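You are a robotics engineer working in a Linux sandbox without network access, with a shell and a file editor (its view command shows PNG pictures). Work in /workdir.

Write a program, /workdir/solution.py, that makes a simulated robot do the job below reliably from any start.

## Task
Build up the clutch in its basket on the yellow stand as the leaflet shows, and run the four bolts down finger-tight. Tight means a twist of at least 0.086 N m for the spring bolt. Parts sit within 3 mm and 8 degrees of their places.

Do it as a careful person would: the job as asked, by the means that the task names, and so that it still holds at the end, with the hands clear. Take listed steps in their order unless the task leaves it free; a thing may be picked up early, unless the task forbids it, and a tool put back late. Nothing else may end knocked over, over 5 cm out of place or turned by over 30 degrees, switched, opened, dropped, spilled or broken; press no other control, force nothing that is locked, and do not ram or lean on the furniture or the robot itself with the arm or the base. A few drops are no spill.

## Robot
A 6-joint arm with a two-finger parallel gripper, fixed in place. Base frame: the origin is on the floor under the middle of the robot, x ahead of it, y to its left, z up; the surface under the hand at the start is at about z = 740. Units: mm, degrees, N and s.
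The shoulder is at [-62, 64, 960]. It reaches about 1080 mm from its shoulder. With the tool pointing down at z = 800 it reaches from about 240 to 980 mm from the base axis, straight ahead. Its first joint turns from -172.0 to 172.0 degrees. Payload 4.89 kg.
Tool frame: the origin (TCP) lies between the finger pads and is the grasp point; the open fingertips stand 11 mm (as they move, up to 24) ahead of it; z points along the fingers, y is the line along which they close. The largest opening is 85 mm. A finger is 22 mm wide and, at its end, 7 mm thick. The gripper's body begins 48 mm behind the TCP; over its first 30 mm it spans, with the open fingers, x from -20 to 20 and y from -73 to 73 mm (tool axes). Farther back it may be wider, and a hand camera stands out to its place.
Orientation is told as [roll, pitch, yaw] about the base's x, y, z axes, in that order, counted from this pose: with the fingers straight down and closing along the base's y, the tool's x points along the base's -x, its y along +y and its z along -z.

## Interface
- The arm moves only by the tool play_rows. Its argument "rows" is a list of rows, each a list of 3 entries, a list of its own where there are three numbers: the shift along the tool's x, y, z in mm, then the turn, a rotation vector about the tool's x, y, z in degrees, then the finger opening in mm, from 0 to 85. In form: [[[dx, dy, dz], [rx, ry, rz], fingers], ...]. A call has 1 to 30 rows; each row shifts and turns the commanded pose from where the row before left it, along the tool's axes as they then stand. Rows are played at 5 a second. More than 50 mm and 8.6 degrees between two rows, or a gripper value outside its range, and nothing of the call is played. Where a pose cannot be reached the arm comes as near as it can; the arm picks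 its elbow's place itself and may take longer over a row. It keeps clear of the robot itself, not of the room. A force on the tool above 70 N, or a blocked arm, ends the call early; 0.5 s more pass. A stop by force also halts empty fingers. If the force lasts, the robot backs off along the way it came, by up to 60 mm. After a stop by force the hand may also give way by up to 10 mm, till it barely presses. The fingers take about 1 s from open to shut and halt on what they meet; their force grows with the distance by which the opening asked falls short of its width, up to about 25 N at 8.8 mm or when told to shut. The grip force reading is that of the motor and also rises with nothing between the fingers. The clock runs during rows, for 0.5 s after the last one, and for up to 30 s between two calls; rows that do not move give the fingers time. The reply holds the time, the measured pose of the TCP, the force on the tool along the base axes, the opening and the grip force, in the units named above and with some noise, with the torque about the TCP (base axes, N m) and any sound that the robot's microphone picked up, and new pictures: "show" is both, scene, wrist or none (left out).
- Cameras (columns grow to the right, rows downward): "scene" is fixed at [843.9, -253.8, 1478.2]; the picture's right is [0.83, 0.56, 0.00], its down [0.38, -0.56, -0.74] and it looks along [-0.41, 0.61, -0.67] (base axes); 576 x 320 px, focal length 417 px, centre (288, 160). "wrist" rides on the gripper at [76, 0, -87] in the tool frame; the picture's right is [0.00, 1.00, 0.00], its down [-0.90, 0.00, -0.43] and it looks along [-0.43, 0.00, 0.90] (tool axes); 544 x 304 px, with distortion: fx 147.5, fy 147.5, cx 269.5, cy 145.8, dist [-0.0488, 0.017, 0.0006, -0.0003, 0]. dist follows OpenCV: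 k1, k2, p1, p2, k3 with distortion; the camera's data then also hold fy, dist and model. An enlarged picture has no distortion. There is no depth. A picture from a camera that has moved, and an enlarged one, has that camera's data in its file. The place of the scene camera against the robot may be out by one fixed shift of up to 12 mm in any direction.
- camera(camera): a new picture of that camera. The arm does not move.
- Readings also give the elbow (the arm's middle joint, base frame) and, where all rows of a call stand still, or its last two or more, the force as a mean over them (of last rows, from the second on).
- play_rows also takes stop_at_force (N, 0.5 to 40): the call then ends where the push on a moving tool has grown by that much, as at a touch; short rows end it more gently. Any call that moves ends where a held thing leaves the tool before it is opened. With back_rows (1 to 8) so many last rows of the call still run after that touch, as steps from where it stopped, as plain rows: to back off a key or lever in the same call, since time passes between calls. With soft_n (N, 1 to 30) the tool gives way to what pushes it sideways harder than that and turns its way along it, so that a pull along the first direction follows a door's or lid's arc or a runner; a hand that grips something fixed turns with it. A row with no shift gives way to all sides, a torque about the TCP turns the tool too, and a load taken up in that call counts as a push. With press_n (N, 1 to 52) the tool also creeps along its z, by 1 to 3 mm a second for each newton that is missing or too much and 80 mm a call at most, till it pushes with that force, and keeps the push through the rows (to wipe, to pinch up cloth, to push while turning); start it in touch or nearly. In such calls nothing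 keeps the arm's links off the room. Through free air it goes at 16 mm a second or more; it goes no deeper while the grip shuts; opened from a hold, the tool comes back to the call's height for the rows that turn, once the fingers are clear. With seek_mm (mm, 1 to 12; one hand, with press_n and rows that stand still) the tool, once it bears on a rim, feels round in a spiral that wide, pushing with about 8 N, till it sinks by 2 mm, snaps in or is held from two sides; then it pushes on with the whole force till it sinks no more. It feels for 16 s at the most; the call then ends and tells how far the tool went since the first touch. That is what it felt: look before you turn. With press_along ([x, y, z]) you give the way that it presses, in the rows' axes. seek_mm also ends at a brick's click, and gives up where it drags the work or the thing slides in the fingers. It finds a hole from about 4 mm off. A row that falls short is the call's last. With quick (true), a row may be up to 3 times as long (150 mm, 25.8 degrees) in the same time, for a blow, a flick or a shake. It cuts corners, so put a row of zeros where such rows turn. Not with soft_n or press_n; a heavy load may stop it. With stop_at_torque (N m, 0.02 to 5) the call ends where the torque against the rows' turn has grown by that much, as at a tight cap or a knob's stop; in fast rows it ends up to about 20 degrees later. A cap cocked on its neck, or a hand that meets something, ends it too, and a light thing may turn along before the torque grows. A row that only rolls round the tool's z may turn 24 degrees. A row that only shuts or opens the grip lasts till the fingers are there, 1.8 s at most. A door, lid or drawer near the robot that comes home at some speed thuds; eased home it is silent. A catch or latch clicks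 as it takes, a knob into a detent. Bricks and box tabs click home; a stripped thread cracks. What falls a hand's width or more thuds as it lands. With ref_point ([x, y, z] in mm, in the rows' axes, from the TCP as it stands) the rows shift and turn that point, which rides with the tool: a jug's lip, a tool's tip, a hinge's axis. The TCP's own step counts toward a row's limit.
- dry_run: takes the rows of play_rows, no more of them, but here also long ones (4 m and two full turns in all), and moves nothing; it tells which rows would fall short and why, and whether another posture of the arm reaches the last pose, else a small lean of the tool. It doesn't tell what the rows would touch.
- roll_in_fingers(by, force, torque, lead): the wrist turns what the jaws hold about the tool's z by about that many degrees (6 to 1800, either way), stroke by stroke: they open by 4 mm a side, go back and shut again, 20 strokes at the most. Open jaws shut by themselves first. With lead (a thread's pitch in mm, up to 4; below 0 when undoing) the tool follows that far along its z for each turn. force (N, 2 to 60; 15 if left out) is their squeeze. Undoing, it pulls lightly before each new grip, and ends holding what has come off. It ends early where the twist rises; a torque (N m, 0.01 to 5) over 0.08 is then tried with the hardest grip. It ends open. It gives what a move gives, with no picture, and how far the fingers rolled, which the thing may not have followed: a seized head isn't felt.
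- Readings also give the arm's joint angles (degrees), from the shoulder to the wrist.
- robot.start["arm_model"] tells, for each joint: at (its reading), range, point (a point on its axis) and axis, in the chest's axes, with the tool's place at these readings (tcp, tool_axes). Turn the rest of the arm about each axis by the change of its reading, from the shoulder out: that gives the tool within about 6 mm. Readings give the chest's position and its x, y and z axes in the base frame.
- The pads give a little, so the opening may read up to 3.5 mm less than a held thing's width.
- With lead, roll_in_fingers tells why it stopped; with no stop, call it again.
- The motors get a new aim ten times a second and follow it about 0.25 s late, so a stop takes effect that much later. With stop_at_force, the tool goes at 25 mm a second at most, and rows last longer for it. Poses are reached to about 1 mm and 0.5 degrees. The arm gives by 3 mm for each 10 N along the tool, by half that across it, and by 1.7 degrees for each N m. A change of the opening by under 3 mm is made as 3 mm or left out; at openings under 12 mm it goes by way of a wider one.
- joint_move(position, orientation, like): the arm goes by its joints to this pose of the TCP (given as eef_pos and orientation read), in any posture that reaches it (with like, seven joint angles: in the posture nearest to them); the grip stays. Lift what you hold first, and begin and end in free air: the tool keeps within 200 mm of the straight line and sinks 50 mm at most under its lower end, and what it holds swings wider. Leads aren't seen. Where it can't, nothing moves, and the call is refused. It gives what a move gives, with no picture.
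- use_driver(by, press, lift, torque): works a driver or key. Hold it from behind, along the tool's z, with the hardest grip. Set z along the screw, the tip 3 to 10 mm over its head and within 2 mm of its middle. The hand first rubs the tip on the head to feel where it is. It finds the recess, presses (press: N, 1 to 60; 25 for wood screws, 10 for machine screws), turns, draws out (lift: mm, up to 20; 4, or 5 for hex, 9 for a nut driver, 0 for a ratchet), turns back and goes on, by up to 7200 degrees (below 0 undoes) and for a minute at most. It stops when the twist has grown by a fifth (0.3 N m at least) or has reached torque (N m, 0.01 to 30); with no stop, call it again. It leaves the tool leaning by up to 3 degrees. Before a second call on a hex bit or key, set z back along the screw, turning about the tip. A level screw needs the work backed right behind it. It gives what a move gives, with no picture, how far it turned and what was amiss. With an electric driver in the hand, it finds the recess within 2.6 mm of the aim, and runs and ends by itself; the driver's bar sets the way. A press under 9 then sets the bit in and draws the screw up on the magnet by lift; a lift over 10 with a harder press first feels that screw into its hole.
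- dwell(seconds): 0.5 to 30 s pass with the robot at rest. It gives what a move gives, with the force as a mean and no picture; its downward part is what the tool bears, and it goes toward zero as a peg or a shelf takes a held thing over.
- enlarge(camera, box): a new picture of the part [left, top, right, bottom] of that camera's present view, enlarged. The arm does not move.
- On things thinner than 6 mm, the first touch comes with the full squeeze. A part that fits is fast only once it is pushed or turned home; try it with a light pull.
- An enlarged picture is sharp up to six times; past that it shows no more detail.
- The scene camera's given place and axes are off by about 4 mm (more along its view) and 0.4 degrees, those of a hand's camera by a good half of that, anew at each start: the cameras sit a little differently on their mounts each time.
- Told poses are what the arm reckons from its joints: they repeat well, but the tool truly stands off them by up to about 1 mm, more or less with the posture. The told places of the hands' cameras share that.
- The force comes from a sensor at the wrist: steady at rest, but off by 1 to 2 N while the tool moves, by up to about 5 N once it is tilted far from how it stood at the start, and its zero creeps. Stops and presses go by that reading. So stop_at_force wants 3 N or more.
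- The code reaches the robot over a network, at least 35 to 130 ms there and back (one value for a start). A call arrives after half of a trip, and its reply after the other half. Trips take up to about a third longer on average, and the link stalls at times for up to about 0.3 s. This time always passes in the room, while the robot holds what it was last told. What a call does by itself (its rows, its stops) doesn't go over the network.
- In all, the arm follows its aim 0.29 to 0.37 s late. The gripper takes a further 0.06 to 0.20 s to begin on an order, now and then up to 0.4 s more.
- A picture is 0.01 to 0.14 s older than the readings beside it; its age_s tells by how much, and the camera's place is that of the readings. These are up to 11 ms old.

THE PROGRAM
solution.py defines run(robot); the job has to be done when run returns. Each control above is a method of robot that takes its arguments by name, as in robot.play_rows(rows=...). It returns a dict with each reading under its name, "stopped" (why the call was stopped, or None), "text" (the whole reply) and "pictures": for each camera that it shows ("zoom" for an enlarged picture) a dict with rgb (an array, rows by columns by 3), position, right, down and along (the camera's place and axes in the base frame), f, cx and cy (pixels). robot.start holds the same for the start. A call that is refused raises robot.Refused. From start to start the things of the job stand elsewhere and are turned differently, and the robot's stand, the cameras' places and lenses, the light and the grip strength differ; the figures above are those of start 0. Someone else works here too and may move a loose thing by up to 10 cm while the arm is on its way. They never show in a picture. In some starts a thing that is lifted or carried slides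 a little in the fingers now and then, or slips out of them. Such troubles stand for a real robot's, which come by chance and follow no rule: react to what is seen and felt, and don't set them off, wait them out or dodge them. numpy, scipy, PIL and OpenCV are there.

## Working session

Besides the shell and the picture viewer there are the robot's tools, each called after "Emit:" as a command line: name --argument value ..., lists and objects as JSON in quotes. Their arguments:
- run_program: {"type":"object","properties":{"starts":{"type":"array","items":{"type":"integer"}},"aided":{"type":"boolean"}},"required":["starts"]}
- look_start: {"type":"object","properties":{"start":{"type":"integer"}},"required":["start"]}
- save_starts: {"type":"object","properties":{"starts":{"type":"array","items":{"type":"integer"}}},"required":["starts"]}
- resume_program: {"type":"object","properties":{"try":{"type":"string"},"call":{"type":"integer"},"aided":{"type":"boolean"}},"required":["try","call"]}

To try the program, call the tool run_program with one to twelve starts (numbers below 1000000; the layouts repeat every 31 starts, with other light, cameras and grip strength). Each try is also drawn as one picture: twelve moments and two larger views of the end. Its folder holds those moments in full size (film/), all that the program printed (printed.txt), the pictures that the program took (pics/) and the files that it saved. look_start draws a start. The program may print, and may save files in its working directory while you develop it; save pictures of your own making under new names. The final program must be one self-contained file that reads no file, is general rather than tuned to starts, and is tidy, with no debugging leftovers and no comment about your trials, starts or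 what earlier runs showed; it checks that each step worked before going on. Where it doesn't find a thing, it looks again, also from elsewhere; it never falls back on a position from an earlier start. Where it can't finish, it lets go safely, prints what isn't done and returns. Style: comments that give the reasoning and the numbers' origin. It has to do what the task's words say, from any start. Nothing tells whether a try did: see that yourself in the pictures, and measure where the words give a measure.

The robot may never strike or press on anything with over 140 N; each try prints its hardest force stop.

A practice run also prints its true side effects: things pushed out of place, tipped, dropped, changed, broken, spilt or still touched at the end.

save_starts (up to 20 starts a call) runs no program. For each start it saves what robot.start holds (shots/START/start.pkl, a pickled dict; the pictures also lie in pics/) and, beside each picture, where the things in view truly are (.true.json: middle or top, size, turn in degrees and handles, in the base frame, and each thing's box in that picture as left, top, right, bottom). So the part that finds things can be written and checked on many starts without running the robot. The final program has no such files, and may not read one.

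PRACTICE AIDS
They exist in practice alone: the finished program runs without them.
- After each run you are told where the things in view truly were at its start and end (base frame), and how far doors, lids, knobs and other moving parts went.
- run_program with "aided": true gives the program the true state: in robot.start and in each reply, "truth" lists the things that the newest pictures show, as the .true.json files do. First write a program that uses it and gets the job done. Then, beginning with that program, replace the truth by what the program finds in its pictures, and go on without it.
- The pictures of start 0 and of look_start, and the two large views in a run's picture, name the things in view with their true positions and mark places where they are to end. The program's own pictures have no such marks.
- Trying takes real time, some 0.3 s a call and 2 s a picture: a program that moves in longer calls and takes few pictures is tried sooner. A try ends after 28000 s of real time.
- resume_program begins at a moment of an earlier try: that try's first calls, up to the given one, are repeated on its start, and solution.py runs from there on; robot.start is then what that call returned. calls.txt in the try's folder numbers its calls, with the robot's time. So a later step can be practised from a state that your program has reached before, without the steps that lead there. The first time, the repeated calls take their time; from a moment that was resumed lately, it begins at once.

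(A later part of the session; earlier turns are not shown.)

```bash
cd /workdir; cat src/b_parts.py
```

```text
# ---------------------------------------------------------------- the parts
# All sizes were measured in enlarged pictures. A part's frame has its origin in the middle
# of its underside and z along its axis; the stand's and the boards' origins lie on the table.

TABLE = 740.0
BOARD_HALF, BOARD_TOP = 150.0, 9.0
FLOOR, SHAFT_TOP, RIM = 26.0, 46.0, 52.0             # the basket's heights over the table
POST_CIRCLE, POST_TOP, DRUM_TOP = 26.0, 47.0, 21.0   # the hub's

POSTS = [POST_CIRCLE * heading(yaw) for yaw in range(45, 360, 90)]

BOARD_EDGES = repeated(4, line([BOARD_HALF, -145, BOARD_TOP], [BOARD_HALF, 145, BOARD_TOP], 40))
STAND_EDGES = repeated(4, line([74.6, -70, 12], [74.6, 70, 12], 20))
SHAFT_EDGES = repeated(4, line([5.45, -4, SHAFT_TOP], [5.45, 4, SHAFT_TOP], 8))
POST_EDGES = repeated(4, *[arc(r, POST_TOP, 16, (POST_CIRCLE, 0)) for r in (3.15, 4.5)], first=45)
BOSS_EDGES = np.vstack([arc(10.2, 22, 24), arc(5.4, 22, 16)])


def shell(profile, centre=(0, 0), spacing=2.0):
    """Points on the surface that a profile [(radius, z), ...] sweeps about the vertical."""
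    stations = [line([r0, 0, z0], [r1, 0, z1], int(np.hypot(r1 - r0, z1 - z0) / spacing))[:, [0, 2]]
                for (r0, z0), (r1, z1) in zip(profile, profile[1:])]
    return np.vstack([arc(r, z, int(2 * np.pi * r / spacing) + 1, centre)[:, :3]
                      for r, z in np.vstack([profile] + stations)])


def sheet(corner, a, b, spacing=2.0):
    """Points on the parallelogram that the vectors a and b span from corner."""
    s, t = np.meshgrid(*[np.linspace(0, 1, int(np.linalg.norm(v) / spacing) + 2) for v in (a, b)])
    return corner + np.outer(s, a) + np.outer(t, b)


class Grip:
    """A way to hold a part. H is the part's pose in the tool frame, width its width between
    the pads and opening the one to come down with. Only a hold for_seat serves to fit the part."""

    def __init__(self, kind, part, tool, width, opening, merit=0.0, for_seat=True, rough=False):
        self.kind, self.part, self.tool, self.H = kind, part, tool, inverse(tool) @ part
        self.width, self.opening, self.merit, self.for_seat, self.rough = width, opening, merit, for_seat, rough


# How far the fingertips may reach below a thin part: well past it on its rails or
# pedestal, and not quite to its underside if it has come to lie on a bare top.
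THIN_DEPTHS = (2.0, 1.0, -0.6)


class Disc:
    """A large round part. It is spotted by its circles and colours and placed by its edges."""
    window = 85.0            # how much of the surroundings a close look shows
    period = 45.0            # it looks the same after a turn by this
    least, count = 0.4, 1    # the lowest score worth a close look (a clear view gives about 1); how many there are
    rests, rolls, leans = (), (0,), (0 * Y, 6 * Y, -6 * Y, 12 * Y, -12 * Y)

    @property
    def middle(self):
        return self.face * Z

    def rate(self, plan, view, z):
        rgb, seen = plan.lay([view], z, lambda v: v.smooth)
        score = np.maximum(plan.circles(rgb, seen, self.circles), 0)
        for hue, inner, outer, low, high in self.zones:
            layer = view.sample(view.hue[hue], np.clip(view.project(plan.points(z)), -9, 9999))
            score *= ramp(plan.mean(layer, seen, plan.band(inner, outer)), low, high)
        return score

    def refit(self, views, T, spread, reaches=(3.0, 1.5, 0.8, 0.5)):
        return fit(views, self.edges, T, spread, reaches)

    def rough_grips(self, T):
        return []

    def from_above(self, T, tips, yaw, width, merit=0.0):
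        """Holds along the part's axis, with the shut fingertips about the part's point tips.
        At the limits of the arm's reach the hand has to lean a little."""
        return [Grip(self, T, T @ pose(tips, pointing(yaw) @ spin(lean)) @ pose(-tip_reach(width) * Z),
                     width, width + 10, merit - 0.6 * np.linalg.norm(lean)) for lean in self.leans]

    def locate(self, views, near, ground):
        """Pose and share. The two views agree on the circles only at the true height; the
        turn is then tried in steps, and each try is fitted with the tilt left free."""
        plan, best = Plan(near, self.radius + 28, self.radius / 40), (0.0, near)
        for z in np.arange(-16, 17, 4.0) + near[2]:
            score = sum(self.rate(plan, view, z) for view in views)
            best = max([best] + [(s, np.append(xy, z)) for s, xy in plan.peaks(score, 0.1, 10)[:1]],
                       key=lambda peak: peak[0])
        rims = np.vstack([arc(r, self.face, 64) for r in self.circles])
        first = level(best[1] - self.face * Z)
        leant, _ = fit(views, rims, first, [3, 3, 4, 5, 5, 0.01], (4, 2, 1))
        tries = [self.refit(views, T @ level((0, 0, 0), yaw), [3, 3, 4, 3, 3, 4], (3, 1.5, 0.7))
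                 for T in (first, leant) for yaw in np.arange(0, self.period, 7.5)]
        return self.refit(views, max(tries, key=lambda t: t[1])[0], [3, 3, 4, 5, 5, 4], (1.5, 0.8, 0.5))


class Washer(Disc):
    name, radius, height, face = "thrust washer", 19.0, 2.0, 2.0
    window, period = 45.0, 1.0
    circles, zones = (11.3, 18.95), [("wood", 13, 17, 0.9, 0.5), ("red", 0, 17, 0.2, 0.05)]
    edges = np.vstack([arc(18.95, 2), arc(11.3, 2, 36)])
    body = shell([(11.3, 2), (19, 2)])

    def grips(self, T):
        return [grip for yaw in range(0, 360, 15) for depth in THIN_DEPTHS
                for grip in self.from_above(T @ level((0, 0, 0), yaw), -depth * Z, 90, 38.0, depth)]


class Hub(Disc):
    name, radius, height, face = "hub", 52.0, POST_TOP, 4.0
    period = 90.0
    circles, zones = (52.0,), [("grey", 43, 50, 0.3, 0.7), ("grey", 0, 36, 0.4, 0.7)]
    edges = np.vstack([arc(52, 4, 64), arc(34.9, DRUM_TOP, 48), POST_EDGES])
    body = np.vstack([shell([(0, 4), (52, 4)], spacing=4), shell([(35, DRUM_TOP), (42, DRUM_TOP)], spacing=3)]
                     + [shell([(5.5, 22), (5.5, POST_TOP), (3, POST_TOP)], post[:2]) for post in POSTS])

    def grips(self, T):
        """Across two opposite posts, 16 mm down from their tops."""
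        return [grip for yaw in range(45, 360, 90) for grip in self.from_above(T, (POST_TOP - 16) * Z, yaw, 63.0)]


class Ring(Disc):
    leans = Disc.leans + (5 * X, -5 * X)

    def grips(self, T):
        """A ring is wider than the hand opens, so its wall is pinched, at a tab or a notch.
        The inner pad, 22 mm wide, bears on the bore with its two edges."""
        inner = np.sqrt(self.circles[0] ** 2 - 11 ** 2)
        return [grip for yaw in range(0, 360, 45) for side in (-90, 90) for depth in THIN_DEPTHS
                for grip in self.from_above(T, (inner + self.radius) / 2 * heading(yaw + side) - depth * Z,
                                            yaw, self.radius - inner, depth)]


class FrictionPlate(Ring):
    name, radius, height, face = "friction plate", 59.3, 3.0, 3.0
    circles, count = (42.7, 52.7), 3
    edges = np.vstack([arc(42.7, 3, 64), repeated(
        8, arc(52.7, 3, 6, span=(9, 36)), line([59.3, -5, 3], [59.3, 5, 3]),
        *[line([54, y, 3], [58.5, y, 3], 3) for y in (-5.77, 5.77)])])
    body = shell([(42.7, 3), (52.7, 3)], spacing=3)

    def rate(self, plan, view, z):
        """By its lining, which covers 60 % of the ring: the grooves between the pads drown the circles."""
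        layer, seen = plan.lay([view], z, lambda v: v.hue["lining"])
        ring, inside, outside = (plan.mean(layer, seen, plan.band(*r)) for r in ((43, 52.5), (33, 42), (54, 63)))
        return (ring - inside - outside) / 0.6


class SteelPlate(Ring):
    name, radius, height, face = "steel plate", 52.3, 2.0, 2.0
    circles, zones = (39.65, 52.3), [("grey", 43, 51, 0.3, 0.7), ("grey", 0, 36, 0.7, 0.4)]
    count = 2
    edges = np.vstack([arc(52.3, 2, 64), repeated(
        8, arc(39.65, 2, 6, span=(9, 36)), line([42.7, -3, 2], [42.7, 3, 2]),
        *[line([40, y, 2], [42.2, y, 2], 3) for y in (-4.05, 4.05)])])
    body = shell([(39.7, 2), (52.3, 2)], spacing=3)


class PressurePlate(Disc):
    name, radius, height, face = "pressure plate", 52.0, 22.0, 8.0
    period = 90.0
    circles, zones = (52.0,), [("blue", 0, 50, 0.2, 0.6)]
    edges = np.vstack([arc(52, 8, 64), repeated(4, arc(6.3, 8, 16, (POST_CIRCLE, 0)), first=45), BOSS_EDGES])
    body = shell([(52, 8), (11, 8), (11, 22), (5, 22)], spacing=3)

    def grips(self, T):
        """By the boss, with the fingers between the holes so that the posts pass them."""
        return [grip for yaw in range(0, 360, 90) for grip in self.from_above(T, 11 * Z, yaw, 22.0)]


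class Turned:
    """A small turned part that may lie any way. It is spotted by its colour and placed by its
    outline. pieces: its convex lengths, each as (number of sides, [(radius, z), ...])."""
    window, period, least = 45.0, 15.0, 0.3
    gaps, rolls, creases, flat_ends = 0.0, (0,), np.empty((0, 6)), False

    def __init__(self):
        self.middle = self.height / 2 * Z
        self.corners = [np.vstack([arc(r, z, sides)[:, :3] for r, z in profile]) for sides, profile in self.pieces]
        self.planes = [ConvexHull(corners).equations for corners in self.corners]
        self.body = np.vstack([shell(profile, spacing=1.5) for _, profile in self.pieces])

    def rate(self, plan, view, z):
        """Its colour on the spot, less (by the weight alone) that colour round about."""
        layer, seen = plan.lay([view], z, lambda v: v.hue[self.hue])
        return (plan.mean(layer, seen, plan.band(0, 8))
                - self.alone * plan.mean(layer, seen, plan.band(17, 26), least=0.2))

    def mask(self, view, point):
        """The part's colour, with the gaps between a spring's coils closed."""
        side = 2 * int(self.gaps * view.scale(point) / 2) + 1
        return cv2.morphologyEx(view.hue[self.hue], cv2.MORPH_CLOSE,
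                                cv2.getStructuringElement(cv2.MORPH_ELLIPSE, (side, side)))

    def hulls(self, view, T):
        """Each piece's outline, as points of the part and as pixels."""
        pixels = [view.project(carry(T, corners)).astype(np.float32) for corners in self.corners]
        orders = [cv2.convexHull(uv, returnPoints=False)[:, 0] for uv in pixels]
        return [(corners[order], uv[order]) for corners, uv, order in zip(self.corners, pixels, orders)]

    def crossed(self, view, T, edges, both_ways):
        """For which edge points the line of sight runs through the part: in front of the
        point, or with both_ways anywhere. Grazing it by under 0.2 mm doesn't count."""
        rays, crossed = unit(carry(inverse(T), view.eye) - edges[:, :3]), False
        for planes in self.planes:
            slope = rays @ planes[:, :3].T + 1e-9
            at = -(edges[:, :3] @ planes[:, :3].T + planes[:, 3] + 0.2) / slope
            enter, leave = np.where(slope < 0, at, -1e9).max(1), np.where(slope > 0, at, 1e9).min(1)
            crossed = crossed | (enter < leave) & (both_ways | (leave > 0))
        return crossed

    def rims(self, view, T):
        return np.vstack([loop(points) for points, _ in self.hulls(view, T)])

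    def outline(self, view, T):
        edges = self.rims(view, T)
        return edges[~self.crossed(view, T, edges, True)]

    def visible(self, view, T):
        edges = np.vstack([self.rims(view, T), self.creases])
        return edges[~self.crossed(view, T, edges, False)]

    def refit(self, views, T, spread, reaches=(3.0, 1.5, 0.8)):
        """First to the colour's outline, which nothing else imitates, then to the sharper edges."""
        masks = [self.mask(view, carry(T, self.middle)) for view in views]
        T, share = fit(views, self.outline, T, spread, reaches, masks, self.middle, close=0.7)
        if not len(self.creases):
            return T, share
        T, sharp = fit(views, self.visible, T, spread, (1.2, 0.8, 0.5), about=self.middle)
        return T, (share + sharp) / 2

    def template(self, view, T, middle, scale):
        """Weights, on a millimetre grid, that reward colour inside the outline and none round it."""
        fine = np.zeros((147, 147), np.uint8)
        for _, uv in self.hulls(view, T):
            cv2.fillConvexPoly(fine, np.int32(16 * (3 * (uv - middle) / scale + 73)), 1, shift=4)
        inside = cv2.resize(np.float32(fine), (49, 49), interpolation=cv2.INTER_AREA)
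        around = cv2.dilate(inside, np.ones((5, 5))) - inside
        return inside / (2 * self.radius * self.height) - 0.15 * around / around.sum()

    def locate(self, views, near, ground):
        """Pose and share. Each direction of the axis gives a template that is slid over the views;
        the best few are fitted. Poses that float over the ground or sink into it are marked down."""
        steps = np.arange(-15, 15.1, 1.5)
        spots = near + np.stack(np.meshgrid(steps, steps, np.arange(-18, 18.1, 1.5)), -1).reshape(-1, 3)
        heights, crops = spots[:, 2] - ground(spots), []
        for view in views:
            scale, middle = view.scale(near), view.project(near)
            grid = middle + scale * np.dstack(np.meshgrid(np.arange(-55, 56), np.arange(-55, 56)))
            crop = view.sample(cv2.GaussianBlur(self.mask(view, near), (0, 0), scale / 2), grid)
            crops.append((view, scale, middle, 2 * crop - 1))

        def merit(R, spots, heights):
            T, total = pose(near - R @ self.middle, R), 0.0
            for view, scale, middle, crop in crops:
                response = cv2.matchTemplate(crop, self.template(view, T, middle, scale), cv2.TM_CCORR)
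                total = total + view.sample(response, (view.project(spots) - middle)[None] / scale + 31)[0]
            gap = heights + ((self.body - self.middle) @ R[2]).min()
            return (total / len(views) - 0.15 * ramp(np.abs(gap - 1), 2.5, 7)
                    - 0.3 * ramp(np.hypot(*(spots - near)[:, :2].T), 10, 22))

        tries = []
        for axis in directions(15):
            R = swing(Z, axis)
            merits = merit(R, spots, heights)
            tries.append((merits.max(), pose(spots[merits.argmax()] - R @ self.middle, R)))
        chosen, fits = [], []
        for _, T in sorted(tries, key=lambda t: -t[0]):
            if len(chosen) < 5 and all(angle_between(T[:3, 2], other[:3, 2]) > 25 for other in chosen):
                chosen.append(T)
        for first in chosen:
            for roll in self.rolls:
                T, share = self.refit(views, first @ level((0, 0, 0), roll), [3, 3, 3, 12, 12, 12], (3, 2, 1.2, 0.8))
                spot = carry(T, [self.middle])
                fits.append((share + merit(T[:3, :3], spot, spot[:, 2] - ground(spot))[0], T, share))
        return max(fits, key=lambda t: t[0])[1:]

    def grips(self, T):
        """Holds across the axis, with the fingers closing on the level and the hand leaning
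        in the upright plane through the axis. The pads are slid about over each length that
        can be held; a hold counts by how much of that length they cover."""
        tilt, axis, grips = tilt_of(T), T[:3, 2], []
        if tilt < 8:
            ways = [(yaw, lean) for yaw in range(0, 360, 15) for lean in (0, -15, 15, -30, 30, -45)]
            asides = (0, -4, 4, -8, 8)
        elif tilt > 172:
            ways, asides = [(yaw, lean) for yaw in range(0, 360, 45) for lean in (-50, -30, 0, 30)], (0, -4, 4)
        else:
            leans = [*range(-60, 41, 10), -min(tilt, 63), min(tilt, 40)]
            ways, asides = [(bearing(axis) + side, lean) for side in (0, 180) for lean in leans], range(-9, 10, 3)
        for rank, (low, high, width) in enumerate(self.holds):
            length = carry(T, np.outer(np.arange(low + 0.25, high, 0.5), Z))
            for yaw, lean in ways:
                R = pointing(yaw, lean)
                along = (length - length.mean(0)) @ R
                proud = (carry(T, self.body) - length.mean(0)) @ R
                proud = proud[np.abs(proud[:, 1]) > width / 2 + 1.2]          # such as the bolt's flange
                # The pads square the part up: its x comes to lie along their closing line.
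                held = unit(axis - (axis @ R[:, 1]) * R[:, 1])
                squared = np.array([R[:, 1], np.cross(held, R[:, 1]), held]).T
                part = pose(length.mean(0) - (low + high) / 2 * held, squared)
                askew = angle_between(-R[:, 2], held)
                for aside in asides:
                    for depth in self.depths:
                        covered = 0.5 * ((np.abs(along[:, 0] - aside) < 9.5) & (along[:, 2] < depth - 1.5)).sum()
                        fouls = (np.abs(proud[:, 0] - aside) < 11.8) & (proud[:, 2] < depth + 0.8)
                        if covered >= min(3.0, high - low) and not fouls.any():
                            tool = pose(length.mean(0) + R @ [aside, 0, depth - tip_reach(width)], R)
                            merit = (0.4 * min(covered, 7) - 0.06 * abs(aside) - 0.01 * (abs(lean) + askew)
                                     - 1.5 * rank)
                            grips.append(Grip(self, part, tool, width, 24.0, merit, rank == 0 and askew <= self.askew
                                              and abs(aside) <= self.aside and depth <= self.deepest))
        return grips

    def rough_grips(self, T):
        """Holds on the part's middle from any side, good enough to carry it to a better place as it lies."""
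        grips, middle = [], carry(T, self.middle)
        for yaw, lean in product(range(0, 360, 15), (0, -30, 30, -45, 42, -58)):
            R = pointing(yaw, lean)
            body = (carry(T, self.body) - middle) @ R
            sides = body[[body[:, 1].argmin(), body[:, 1].argmax()]]
            width, centre = sides[1, 1] - sides[0, 1], sides.mean(0)
            skew = np.hypot(*(sides[1] - sides[0])[[0, 2]]) / width
            if min(angle_between(R[:, 1], T[:3, 2]), angle_between(-R[:, 1], T[:3, 2])) < 8 and self.flat_ends:
                centre, skew = np.zeros(3), 0.0
            for depth in (1.5, 3, 5):
                tool = pose(middle + R @ (centre + (depth - tip_reach(width)) * Z), R)
                grips.append(Grip(self, T, tool, width, width + 8, 0.3 * depth - 3 * skew - 0.01 * abs(lean), False, True))
        return grips


def loop(points):
    """The edges of a closed polygon, a point every 1.3 mm or so."""
    return np.vstack([line(a, b, int(round(np.linalg.norm(b - a) / 1.3)))
                      for a, b in zip(points, np.roll(points, -1, 0))])


def directions(step):
    """Unit vectors all over the sphere, about step degrees apart."""
    return [np.sin(tilt) * heading(yaw) + np.cos(tilt) * Z for tilt in np.radians(np.arange(0, 181, step))
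            for yaw in np.linspace(0, 360, max(1, int(360 / step * np.sin(tilt))), endpoint=False)]


# holds: (from, to, width) along the axis, the best first; only that one serves for fitting the
# part, and only with the hand at most askew degrees and aside millimetres off its axis.
# depths: how far the fingertips reach past a hold's middle; for fitting, up to deepest.
# rests: the tilts at which it stays when put down, from the most useful on.

class Spring(Turned):
    name, count, radius, height, hue, alone, gaps = "spring", 4, 8.8, 24.0, "red", 0.0, 3.5
    pieces = [(32, [(8.8, 0), (8.8, 24)])]
    holds, depths = [(14, 24, 17.6), (4, 20, 17.6)], (1, 3, 5, 7)
    askew, aside, deepest, rests, flat_ends = 8, 4, 7, (0, 90), True

    def grips(self, T):
        """Either end may be the top."""
        ends = (T, T @ pose(self.height * Z, spin(180 * X)))
        return [grip for end in ends if tilt_of(end) < 135 for grip in Turned.grips(self, end)]


class Bolt(Turned):
    name, count, radius, height, hue, alone = "bolt", 4, 9.4, 25.6, "gold", 2.0
    pieces = [(14, [(1.4, 0), (2.9, 2.3), (2.9, 14.4)]), (32, [(9.4, 14.4), (9.4, 16)]),
              (6, [(6.93, 16), (6.93, 25.6)])]
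    creases, rolls = loop(arc(6.93, 25.6, 6)[:, :3]), (0, 20, 40)
    holds, depths = [(16, 25.6, 13.0), (14.4, 16, 18.8), (2, 14, 6.0)], (0, 1, 2, 3, 4.5, 6)
    askew, aside, deepest = 20, 4, 6
    # It lies on flange and tip at 63 degrees, but tips over onto its head if it lands hard,
    # so it is let go 2 degrees short of that, with the flange already down.
    rests = (65, 109)


class Pin(Turned):
    name, count, radius, height, hue, alone = "lifter pin", 1, 8.0, 22.0, "dark", 2.0
    pieces = [(16, [(2.8, 0), (4, 1.5), (4, 12)]), (32, [(8, 12), (8, 19.7), (6.8, 22)])]
    creases = arc(6.8, 22, 32)
    holds, depths = [(12, 21, 16.0), (2, 12, 8.0)], (0.5, 2, 3.5, 5)
    askew, aside, deepest, rests = 8, 0, 0.5, (0, 70)


WASHER, HUB, FRICTION, STEEL, PLATE = Washer(), Hub(), FrictionPlate(), SteelPlate(), PressurePlate()
SPRING, BOLT, PIN = Spring(), Bolt(), Pin()
KINDS = [WASHER, HUB, FRICTION, STEEL, PLATE, SPRING, BOLT, PIN]
```

```bash
cd /workdir; cat src/c_bench.py
```

```text
# ---------------------------------------------------------------- the bench

CRUISE = TABLE + 140.0       # the TCP's height on the way: what it holds clears the finished clutch by 9 mm
EYE_LEVEL = TABLE + 207.0    # the camera's height for a close look, with the fingertips 20 mm over the clutch

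# The camera with its bracket, and the wrist's flange, in the tool frame.
UPPER_BOXES = np.array([([38, -32, -118], [102, 32, -74]), ([-45, -45, -242], [45, 45, -100])], float)
# Extra room wanted round each of hand_boxes and UPPER_BOXES: the pads' place is known best.
ALLOWANCE = np.array([5, 0, 0, 1, 3, 3, 0, 0, 1, 3, 3, 7, 10], float)


class Sighting:
    """Something that looks like a loose part."""

    def __init__(self, kind, spot, score):
        self.kind, self.spot, self.score = kind, spot, score

    def envelope(self):
        radius = self.kind.radius + (4 if isinstance(self.kind, Turned) else 2)
        return self.spot * [1, 1, 0] + shell([(0, TABLE + 19), (radius, TABLE + 19), (0, TABLE + 11 + self.kind.height)],
                                             spacing=5)


def board_fixtures(left):
    """Points on a board's edge and on what is fixed to it, in the board's frame. The left one has
    three pairs of rails and the washer's pedestal; the right one two pairs and nine pegs."""
    points = [BOARD_EDGES[:, :3], repeated(4, line([BOARD_HALF, -150, BOARD_TOP], [BOARD_HALF, 150, BOARD_TOP], 150))[:, :3]]
    for x, y in [(-75, 75), (-75, -75), (75, 75)] if left else [(75, 75), (75, -75)]:
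        points += [sheet([x - 52, y + rail - 3, 17], 104 * X, 6 * Y, 3) for rail in (-25, 25)]
    if left:
        points.append(shell([(12, 17), (10, 17), (10, 21), (0, 21)]))
    else:
        for i in (-1, 0, 1):
            for j in (-1, 0, 1):
                radius, top = [(8.0, 23), (7.0, 25), (5.5, 17)][abs(i) + abs(j)]
                points.append(shell([(radius, 11), (radius, top), (0, top)], (48 * i - 75, 48 * j - 75), 1.5))
    return np.vstack(points)


STAND_BODY = np.vstack([sheet([-75, -75, 14], 150 * X, 150 * Y, 3),
                        shell([(69, 22), (59, 26), (59, RIM), (53.5, RIM), (53.5, FLOOR)], spacing=2.5),
                        shell([(53, FLOOR), (11, FLOOR), (11, SHAFT_TOP), (0, SHAFT_TOP)], spacing=4)])


def best_square(plan, layer, seen, half, yaws, inset, allowed=1.0):
    """Score and pose of the square whose rim, inset wide, best has the layer inside and not outside."""
    x, y = plan.offsets(1.45 * half + 20)
    found = []
    for yaw in yaws:
        c, s = heading(yaw)[:2]
        out = np.maximum(np.abs(c * x + s * y), np.abs(c * y - s * x)) - half
        score = plan.mean(layer, seen, (out < 0) & (out > -inset)) - plan.mean(layer, seen, (out > 0) & (out < 14))
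        i, j = np.unravel_index((score * allowed).argmax(), score.shape)
        found.append((score[i, j], level([*plan.xy[i, j], TABLE], yaw)))
    return max(found, key=lambda t: t[0])


class Bench:
    """What stands where, and how to get about among it."""

    def __init__(self, arm, eyes):
        self.arm, self.eyes = arm, eyes
        self.stand = self.frame = None       # frame: at the stand, x along the boards, y toward the leaflet
        self.boards, self.loose, self.doubted, self.fitted, self.surveys = [], [], [], [], 0
        self.fixed = self.leaflet = np.empty((0, 3))

    # ---- getting about

    def camera_at(self, eye, yaw, lean=0.0):
        """The tool pose that puts the camera at eye."""
        R = pointing(yaw, lean)
        return pose(eye - R @ CAMERA_AT, R)

    def travel(self, goal):
        """Up, across and down. Places beside the leaflet are left and reached straight from the front."""
        route = []
        for T in (self.arm.aim, goal):
            T = shifted(T, max(0.0, CRUISE - T[2, 3]) * Z)
            behind = max(0.0, carry(inverse(self.frame), T[:3, 3])[1] - 40)
            far = apart(self.arm.p, goal[:3, 3]) > 150
            route.append([T, shifted(T, -behind * far * self.frame[:3, 1])])
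        if apart(self.arm.p, goal[:3, 3]) < 150 and min(self.arm.p[2], goal[2, 3]) > CRUISE - 25:
            route = [[], []]
        self.arm.move(*route[0], *route[1][::-1], goal)

    def ground(self, points):
        """The height of the table or board under each point."""
        points = np.asarray(points, float)
        height = np.full(points.shape[:-1], self.stand[2, 3])
        for board in self.boards:
            height[(np.abs(carry(inverse(board), points)[..., :2]) < BOARD_HALF).all(-1)] += BOARD_TOP
        return height

    def obstacles(self, near, leave_out=lambda sighting: False):
        clutch = np.vstack([STAND_BODY] + [carry(T, kind.body) for kind, T in self.fitted])
        points = np.vstack([self.fixed, self.leaflet, carry(self.stand, clutch)]
                           + [s.envelope() for s in self.loose if not leave_out(s)])
        # Only tall things matter beyond the fingers' reach, as the hand leans by 63 degrees at most.
        distance = np.hypot(*(points - near)[:, :2].T)
        return points[(distance < 400) & (points[:, 2] - TABLE > 0.25 * (distance - 130))]

    def clearance(self, T, openings, points):
        """By how much the hand at T, at these openings, stays clear of the points and the ground."""
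        wrist, beyond = self.arm.wrist(T)
        if beyond or wrist[:, 2].min() < TABLE + 125:                  # its housings are up to 60 mm in radius
            return -np.inf
        if angle_between(wrist[2] - wrist[0], T[:3, 0]) > 150:         # the last joint has +-175 degrees
            return -np.inf
        local, least = carry(inverse(T), points), np.inf
        if len(self.leaflet):
            least = np.linalg.norm(self.leaflet[::7, None] - wrist, axis=2).min() - 70
        for opening in openings:
            for (low, high), allowance in zip(np.vstack([hand_boxes(opening), UPPER_BOXES]), ALLOWANCE):
                corners = carry(T, np.where([[i & 1, i & 2, i & 4] for i in range(8)], high, low))
                if (corners[:, 2] - self.ground(corners)).min() < allowance + 0.3:
                    return -np.inf
                gaps = np.maximum(low - local, local - high)
                gaps = gaps[gaps.max(1) < allowance + 12]
                if len(gaps):
                    inside = np.minimum(gaps.max(1), 0)
                    least = min(least, (np.linalg.norm(np.maximum(gaps, 0), axis=1) + inside).min() - allowance)
        return least

    # ---- finding the stand, the boards and the leaflet

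    def spot_stand(self, view):
        """Where a yellow ring of the stand's size surrounds something that isn't yellow; else None."""
        plan = Plan(self.arm.shoulder, 1100, 4.0)
        yellow, seen = plan.lay([view], TABLE + 12, lambda v: v.hue["gold"])
        rim, middle, beyond = (plan.mean(yellow, seen, plan.band(*r)) for r in ((68, 82), (0, 50), (112, 130)))
        peaks = plan.peaks(rim - 2 * middle - 2 * beyond, 0.05, 100)
        return np.append(peaks[0][1], TABLE) if peaks else None

    def stand_guesses(self):
        """From the scene camera first, then from the hand camera looking all round."""
        arm = self.arm
        yield self.spot_stand(View(arm.robot.start["pictures"]["scene"]))
        for turn in (0, -90, 90, -160):
            arm.move(pose(arm.p, pointing(arm.azimuth(arm.p) + turn)))
            yield self.spot_stand(self.eyes.look(arm.p - 300 * Z, 1000))
            yield self.spot_stand(View(arm.robot.camera(camera="scene")["pictures"]["scene"]))

    def stand_near(self, guess):
        """Looks down on the guess from 430 mm. Returns the stand's pose, a wide and a near view; else None."""
        self.arm.move(self.camera_at(guess + 430 * Z, self.arm.azimuth(guess)))
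        wide = self.eyes.look(guess, 1000)
        guess = self.spot_stand(wide)
        if guess is not None:
            view, plan = self.eyes.look(guess, 150), Plan(guess, 140, 1.5)
            score, stand = best_square(plan, *plan.lay([view], TABLE + 12, lambda v: v.hue["gold"]),
                                       75, range(0, 90, 2), 6)
            if score > 0.3:
                return stand, wide, view
        return None

    def follow_stand(self):
        """The stand is not fixed to the table. Finds it again, with what is in it, if it has been shifted."""
        self.arm.rise(max(0.0, CRUISE + 60 - self.arm.p[2]), step=35)
        found = self.stand_near(self.stand[:3, 3])
        if not found:
            raise Trouble("the yellow stand is lost from sight")
        stand, _, view = found
        stand = level([*stand[:2, 3], self.stand[2, 3]], yaw_of(self.stand) + wrap(yaw_of(stand) - yaw_of(self.stand), 90))
        self.stand, _ = fit([view], STAND_EDGES, stand, [5, 5, 0.01, 0.01, 0.01, 3], (5, 3, 1.5))

    def find_stand(self):
        arm, eyes = self.arm, self.eyes
        arm.opening = 85.0
        arm.rise(max(0.0, TABLE + 340 - arm.p[2]), step=35)      # the leaflet stands 270 mm high
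        found = next(filter(None, (self.stand_near(guess) for guess in self.stand_guesses() if guess is not None)), None)
        if not found:
            raise Trouble("the yellow stand was not found")
        stand, wide, view = found
        floor = view.sample(view.smooth, view.project(carry(stand, arc(25, FLOOR)[None, :, :3])))
        eyes.white = np.median(floor[0], axis=0)
        # The boards lie to the stand's sides, and the robot stands in front of it.
        wood = materials(wide.smooth, eyes.white)["wood"]

        def boards_beside(frame):
            points = carry(frame, np.vstack([sheet([x, -130, BOARD_TOP], 200 * X, 200 * Y, 10) for x in (-360, 160)]))
            points = points[wide.sees(points)]
            return wide.sample(wood, wide.project(points)[None]).mean() if len(points) else 0.0
        frames = [stand @ level((0, 0, 0), yaw) for yaw in range(0, 360, 90)]
        self.frame = max((F for F in frames if carry(inverse(F), arm.shoulder)[1] < 0), key=boards_beside)
        self.stand = self.frame
        self.calibrate()

    def calibrate(self):
        """Finds how the hand camera sits on its mount, together with the stand's pose, from five
        views with the hand turned and leaning. A touch on the shaft ties the heights to the fingertips."""
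        arm, eyes, views = self.arm, self.eyes, []
        top, azimuth = carry(self.stand, SHAFT_TOP * Z), arm.azimuth(self.stand[:3, 3])
        for turn, lean, height, back in ((0, 0, 230, 0), (-100, 0, 150, 0), (100, 0, 150, 0),
                                         (50, 22, 130, 110), (-40, -18, 160, 20)):
            arm.move(self.camera_at(top + height * Z - back * heading(azimuth + turn), azimuth + turn, lean))
            views.append(eyes.look(top - 25 * Z, 85))
        arm.opening = 0.0
        arm.move(pose(top + 90 * Z, pointing(azimuth)), pose(top + 36 * Z, pointing(azimuth)))
        if not arm.feel(-20 * Z):
            raise Trouble("the shaft was not where the pictures showed it")
        table = arm.p[2] - tip_reach(0) - SHAFT_TOP
        arm.opening = 85.0
        arm.rise(70, step=25)

        edges = np.vstack([STAND_EDGES, SHAFT_EDGES])
        x = np.r_[np.zeros(6), self.stand[:3, 3], yaw_of(self.stand)]

        def misses(x):
            # The priors are the stated errors of the mount, and the touch's 0.2 mm.
            parts = [x[:3] / 3, x[3:6] / 0.3, np.full(25, (x[8] - table) / 1.0)]
            for view, points, target, normal in matches:
                view.mend(x[:6])
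                parts.append(((view.project(carry(level(x[6:9], x[9]), points)) - target) * normal).sum(1))
            return np.concatenate(parts)
        for reach in (14, 8, 5, 3, 2, 2):
            matches = []
            for view in views:
                view.mend(x[:6])
                seen = edges[view.sees(carry(level(x[6:9], x[9]), edges[:, :3]))]
                target, normal, found = find_edges(view, placed(level(x[6:9], x[9]), seen), reach)
                matches.append((view, seen[found, :3], target[found], normal[found]))
            x = least_squares(misses, x, loss="cauchy", f_scale=max(0.4, reach / 6)).x
        if np.median(np.abs(misses(x))) > 0.6:
            raise Trouble("the views of the stand do not agree")
        eyes.mount, self.stand = x[:6], level(x[6:9], x[9])

    def find_furniture(self, views):
        plan = Plan(self.frame[:3, 3], 620, 3.0)
        local = carry(inverse(self.frame), plan.points(TABLE))
        wood, seen = plan.lay(views, TABLE + BOARD_TOP, lambda v: v.hue["wood"])
        self.boards, fixed = [], []
        for side in (-1, 1):
            allowed = np.hypot(local[..., 0] - 270 * side, local[..., 1]) < 190
            score, board = best_square(plan, wood, seen, BOARD_HALF, yaw_of(self.frame) + np.arange(-24, 25, 2), 14, allowed)
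            if score < 0.4:
                raise Trouble("a board was not found")
            board[2, 3] = self.stand[2, 3]
            board, _ = fit(views, BOARD_EDGES, board, [9, 9, 0.01, 0.01, 0.01, 3], (8, 4, 2, 1.5))
            self.boards.append(board)
            fixed.append(carry(board, board_fixtures(side < 0)))
        self.fixed = np.vstack(fixed)
        self.frame = level(self.stand[:3, 3], bearing(self.boards[0][:3, 0] + self.boards[1][:3, 0]))

        # The leaflet's foot is a 425 mm line with white paper behind it and none before it.
        paper, seen = plan.lay(views, TABLE, lambda v: v.hue["grey"])
        allowed = (np.abs(local[..., 0]) < 250) & (local[..., 1] > 90) & (local[..., 1] < 330)
        x, y = plan.offsets(260)
        found = []
        for yaw in yaw_of(self.frame) + np.arange(-30, 31, 2):
            c, s = heading(yaw)[:2]
            along, behind = np.abs(c * x + s * y), c * y - s * x
            inside = (along < 212) & (behind > 0) & (behind < 12)
            score = plan.mean(paper, seen, inside) - plan.mean(paper, seen, (along < 240) & (np.abs(behind) < 12) & ~inside)
            found += [(peak, level([*xy, TABLE], yaw)) for peak, xy in plan.peaks(np.float32(score * allowed), 0.3, 200)[:1]]
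        if found:      # it leans back by 145 mm over its height of 265 mm
            foot = max(found, key=lambda t: t[0])[1]
            self.leaflet = carry(foot, sheet([-220, -3, 0], 440 * X, np.array([0, 148, 272]), 8))

    # ---- finding the parts

    def survey(self):
        """Looks the bench over from four places, which differ from one survey to the next,
        and lists the loose parts."""
        views, yaw = [], yaw_of(self.frame)
        if abs(wrap(yaw - self.arm.azimuth(self.stand[:3, 3]))) > 90:
            yaw += 180
        x_shift, y_shift = ((0, -20), (110, -100), (-90, 30), (60, -170))[self.surveys % 4]
        self.surveys += 1
        stops = [carry(self.frame, [x + x_shift, y_shift, 0]) for x in (-390, -130, 130, 390)]
        for stop in stops[::1 if apart(stops[0], self.arm.p) < apart(stops[-1], self.arm.p) else -1]:
            self.arm.opening = 85.0
            self.travel(self.camera_at(stop + 330 * Z - 40 * heading(yaw), yaw))
            middle = stop - y_shift * self.frame[:3, 1]
            views += [self.eyes.look(middle + aside * self.frame[:3, 1], 140) for aside in (-140, 130)]
        if not len(self.fixed):
            self.find_furniture(views)
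        self.list_parts(views)

    def list_parts(self, views):
        """The best sightings of each kind that is still to be fitted. Large parts come first,
        since their holes and shadows can pass for small ones."""
        self.loose = []
        for kind in KINDS:
            left = kind.count - sum(fitted is kind for fitted, _ in self.fitted)
            if left:
                for sighting in sorted((s for view in views for s in self.sightings(kind, view)), key=lambda s: -s.score):
                    listed = sum(s.kind is kind for s in self.loose)
                    if listed < left + isinstance(kind, Turned) and not self.explained(sighting):
                        self.loose.append(sighting)

    def sightings(self, kind, view):
        height, width = view.rgb.shape[:2]
        plan = Plan(view.at_height([width / 2, height / 2], TABLE), 330, 2.0 if kind.radius > 30 else 1.5)
        z = TABLE + 17
        if kind in (BOLT, PIN):      # the stand has the one's colour and its gear the other's
            plan.blind = np.abs(carry(inverse(self.stand), plan.points(z))[..., :2]).max(2) < 79
        for score, xy in plan.peaks(kind.rate(plan, view, z), kind.least, max(9, kind.radius / 2)):
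            # A steep view tells the place better than a slanting one.
            doubts = sum(other.kind is kind and apart(other.spot, xy) < 12 for other in self.doubted)
            yield Sighting(kind, np.append(xy, z), score * -view.ray(view.project([*xy, z]))[2] * 0.4 ** doubts)

    def explained(self, sighting):
        """Whether a sighting is nothing new: listed already, the clutch or the leaflet."""
        kind, spot = sighting.kind, sighting.spot
        for other in self.loose:
            solid = other.kind in (WASHER, HUB, PLATE)
            if (other.kind is kind or solid) and apart(spot, other.spot) < max(15, other.kind.radius):
                return True
        if len(self.leaflet):
            along, back = unit(self.leaflet[1] - self.leaflet[0]), spot - self.leaflet[0]
            depth = back @ np.cross(Z, along)
            if depth > -8 and -0.6 * depth < back @ along < 440 + 0.6 * depth:
                return True
        x, y, _ = carry(inverse(self.frame), spot)
        return abs(x) > 620 or abs(y) > 400 or np.hypot(x, y) < (70 if kind is SPRING else 45)

    def close_views(self, point, window):
        """Three views of a point, from its sides and from the near side. The hand is turned to keep
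        clear of the leaflet, and tipped about the point where the arm can't reach over it."""
        arm, options = self.arm, []
        points, across = self.obstacles(point), heading(bearing(point - arm.shoulder) + 90)
        ways = product((0, 12, -12, 24, -24, -34, -44), (0, -45, 45, -90, 90, -135, 135))
        for tip, turn in sorted(ways, key=lambda way: abs(way[0]) + abs(way[1]) / 8):
            yaw = arm.azimuth(point) + turn
            tipped = pose(point, spin(tip * across)) @ pose(-point)
            poses = [tipped @ self.camera_at(np.append(point[:2], EYE_LEVEL) + aside * heading(yaw + 90) - back * heading(yaw), yaw)
                     for aside, back in ((-85, 0), (0, 70), (85, 0))]
            options.append((min(self.clearance(T, [85.0], points) for T in poses), poses))
            if options[-1][0] > 6:
                break
        room, poses = max(options, key=lambda option: option[0])
        if room < 0:
            raise Trouble("there is no room to look")
        views = []
        for T in poses[::1 if apart(poses[0][:3, 3], arm.p) < apart(poses[-1][:3, 3], arm.p) else -1]:
            arm.opening = 85.0
            self.travel(T)
            views.append(self.eyes.look(point, window))
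        return views

    def neighbours(self, kind, T, views):
        """Points that all views show in a small part's colour, other than those of the part at T."""
        middle = carry(T, kind.height / 2 * Z)
        plan = Plan(middle, kind.window, 1.5)
        points = np.vstack([plan.points(z).reshape(-1, 3) for z in np.arange(3, 38, 2.0) + self.stand[2, 3]])
        points = points[points[:, 2] > self.ground(points)]
        found = []
        for other in (SPRING, BOLT, PIN):
            keep = points
            if other is not SPRING:      # shadows, the stand and the washer share the others' colours
                spots = [s.spot for s in self.loose if s.kind is other] + [np.zeros(3)]
                keep = keep[cKDTree(np.array(spots)[:, :2]).query(keep[:, :2])[0] < 22]
            votes = np.zeros(len(keep))
            for view in views:
                pixels = np.clip(view.project(keep).round().astype(int), 0, np.array(view.rgb.shape[1::-1]) - 1)
                shown = other.mask(view, middle)[pixels[:, 1], pixels[:, 0]] > 0.5
                seen = view.sees(keep)
                votes += np.where(seen, np.where(shown, 1, -9), 0)
            found.append(keep[votes >= 2])
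        found = np.vstack(found)
        # The views leave a peak over the part itself; it lies within the part's outline from above.
        own = cKDTree(carry(T, kind.body)[:, :2]).query(found[:, :2])[0] < 2.5
        if isinstance(kind, Turned):
            hull = cv2.convexHull(np.float32(carry(T, kind.body)[:, :2]))
            own |= np.array([cv2.pointPolygonTest(hull, xy, True) > -1.5 for xy in found[:, :2].tolist()], bool)
        return found[~own]

    def free_spots(self, near):
        """Places on the boards with at least 35 mm of bare wood all round, the nearest good ones first."""
        points = np.vstack([self.fixed, carry(self.stand, STAND_BODY)] + [s.envelope() for s in self.loose])
        spots = np.vstack([carry(board, sheet([-110, -110, BOARD_TOP], 220 * X, 220 * Y, 12)) for board in self.boards])
        room = cKDTree(points[:, :2]).query(spots[:, :2])[0]
        merit, chosen = np.minimum(room, 60) - 0.03 * np.linalg.norm(spots - near, axis=1), []
        for i in np.argsort(-merit):
            if room[i] > 35 and len(chosen) < 3 and all(apart(spots[i], other) > 60 for other in chosen):
                chosen.append(spots[i])
        return chosen
```

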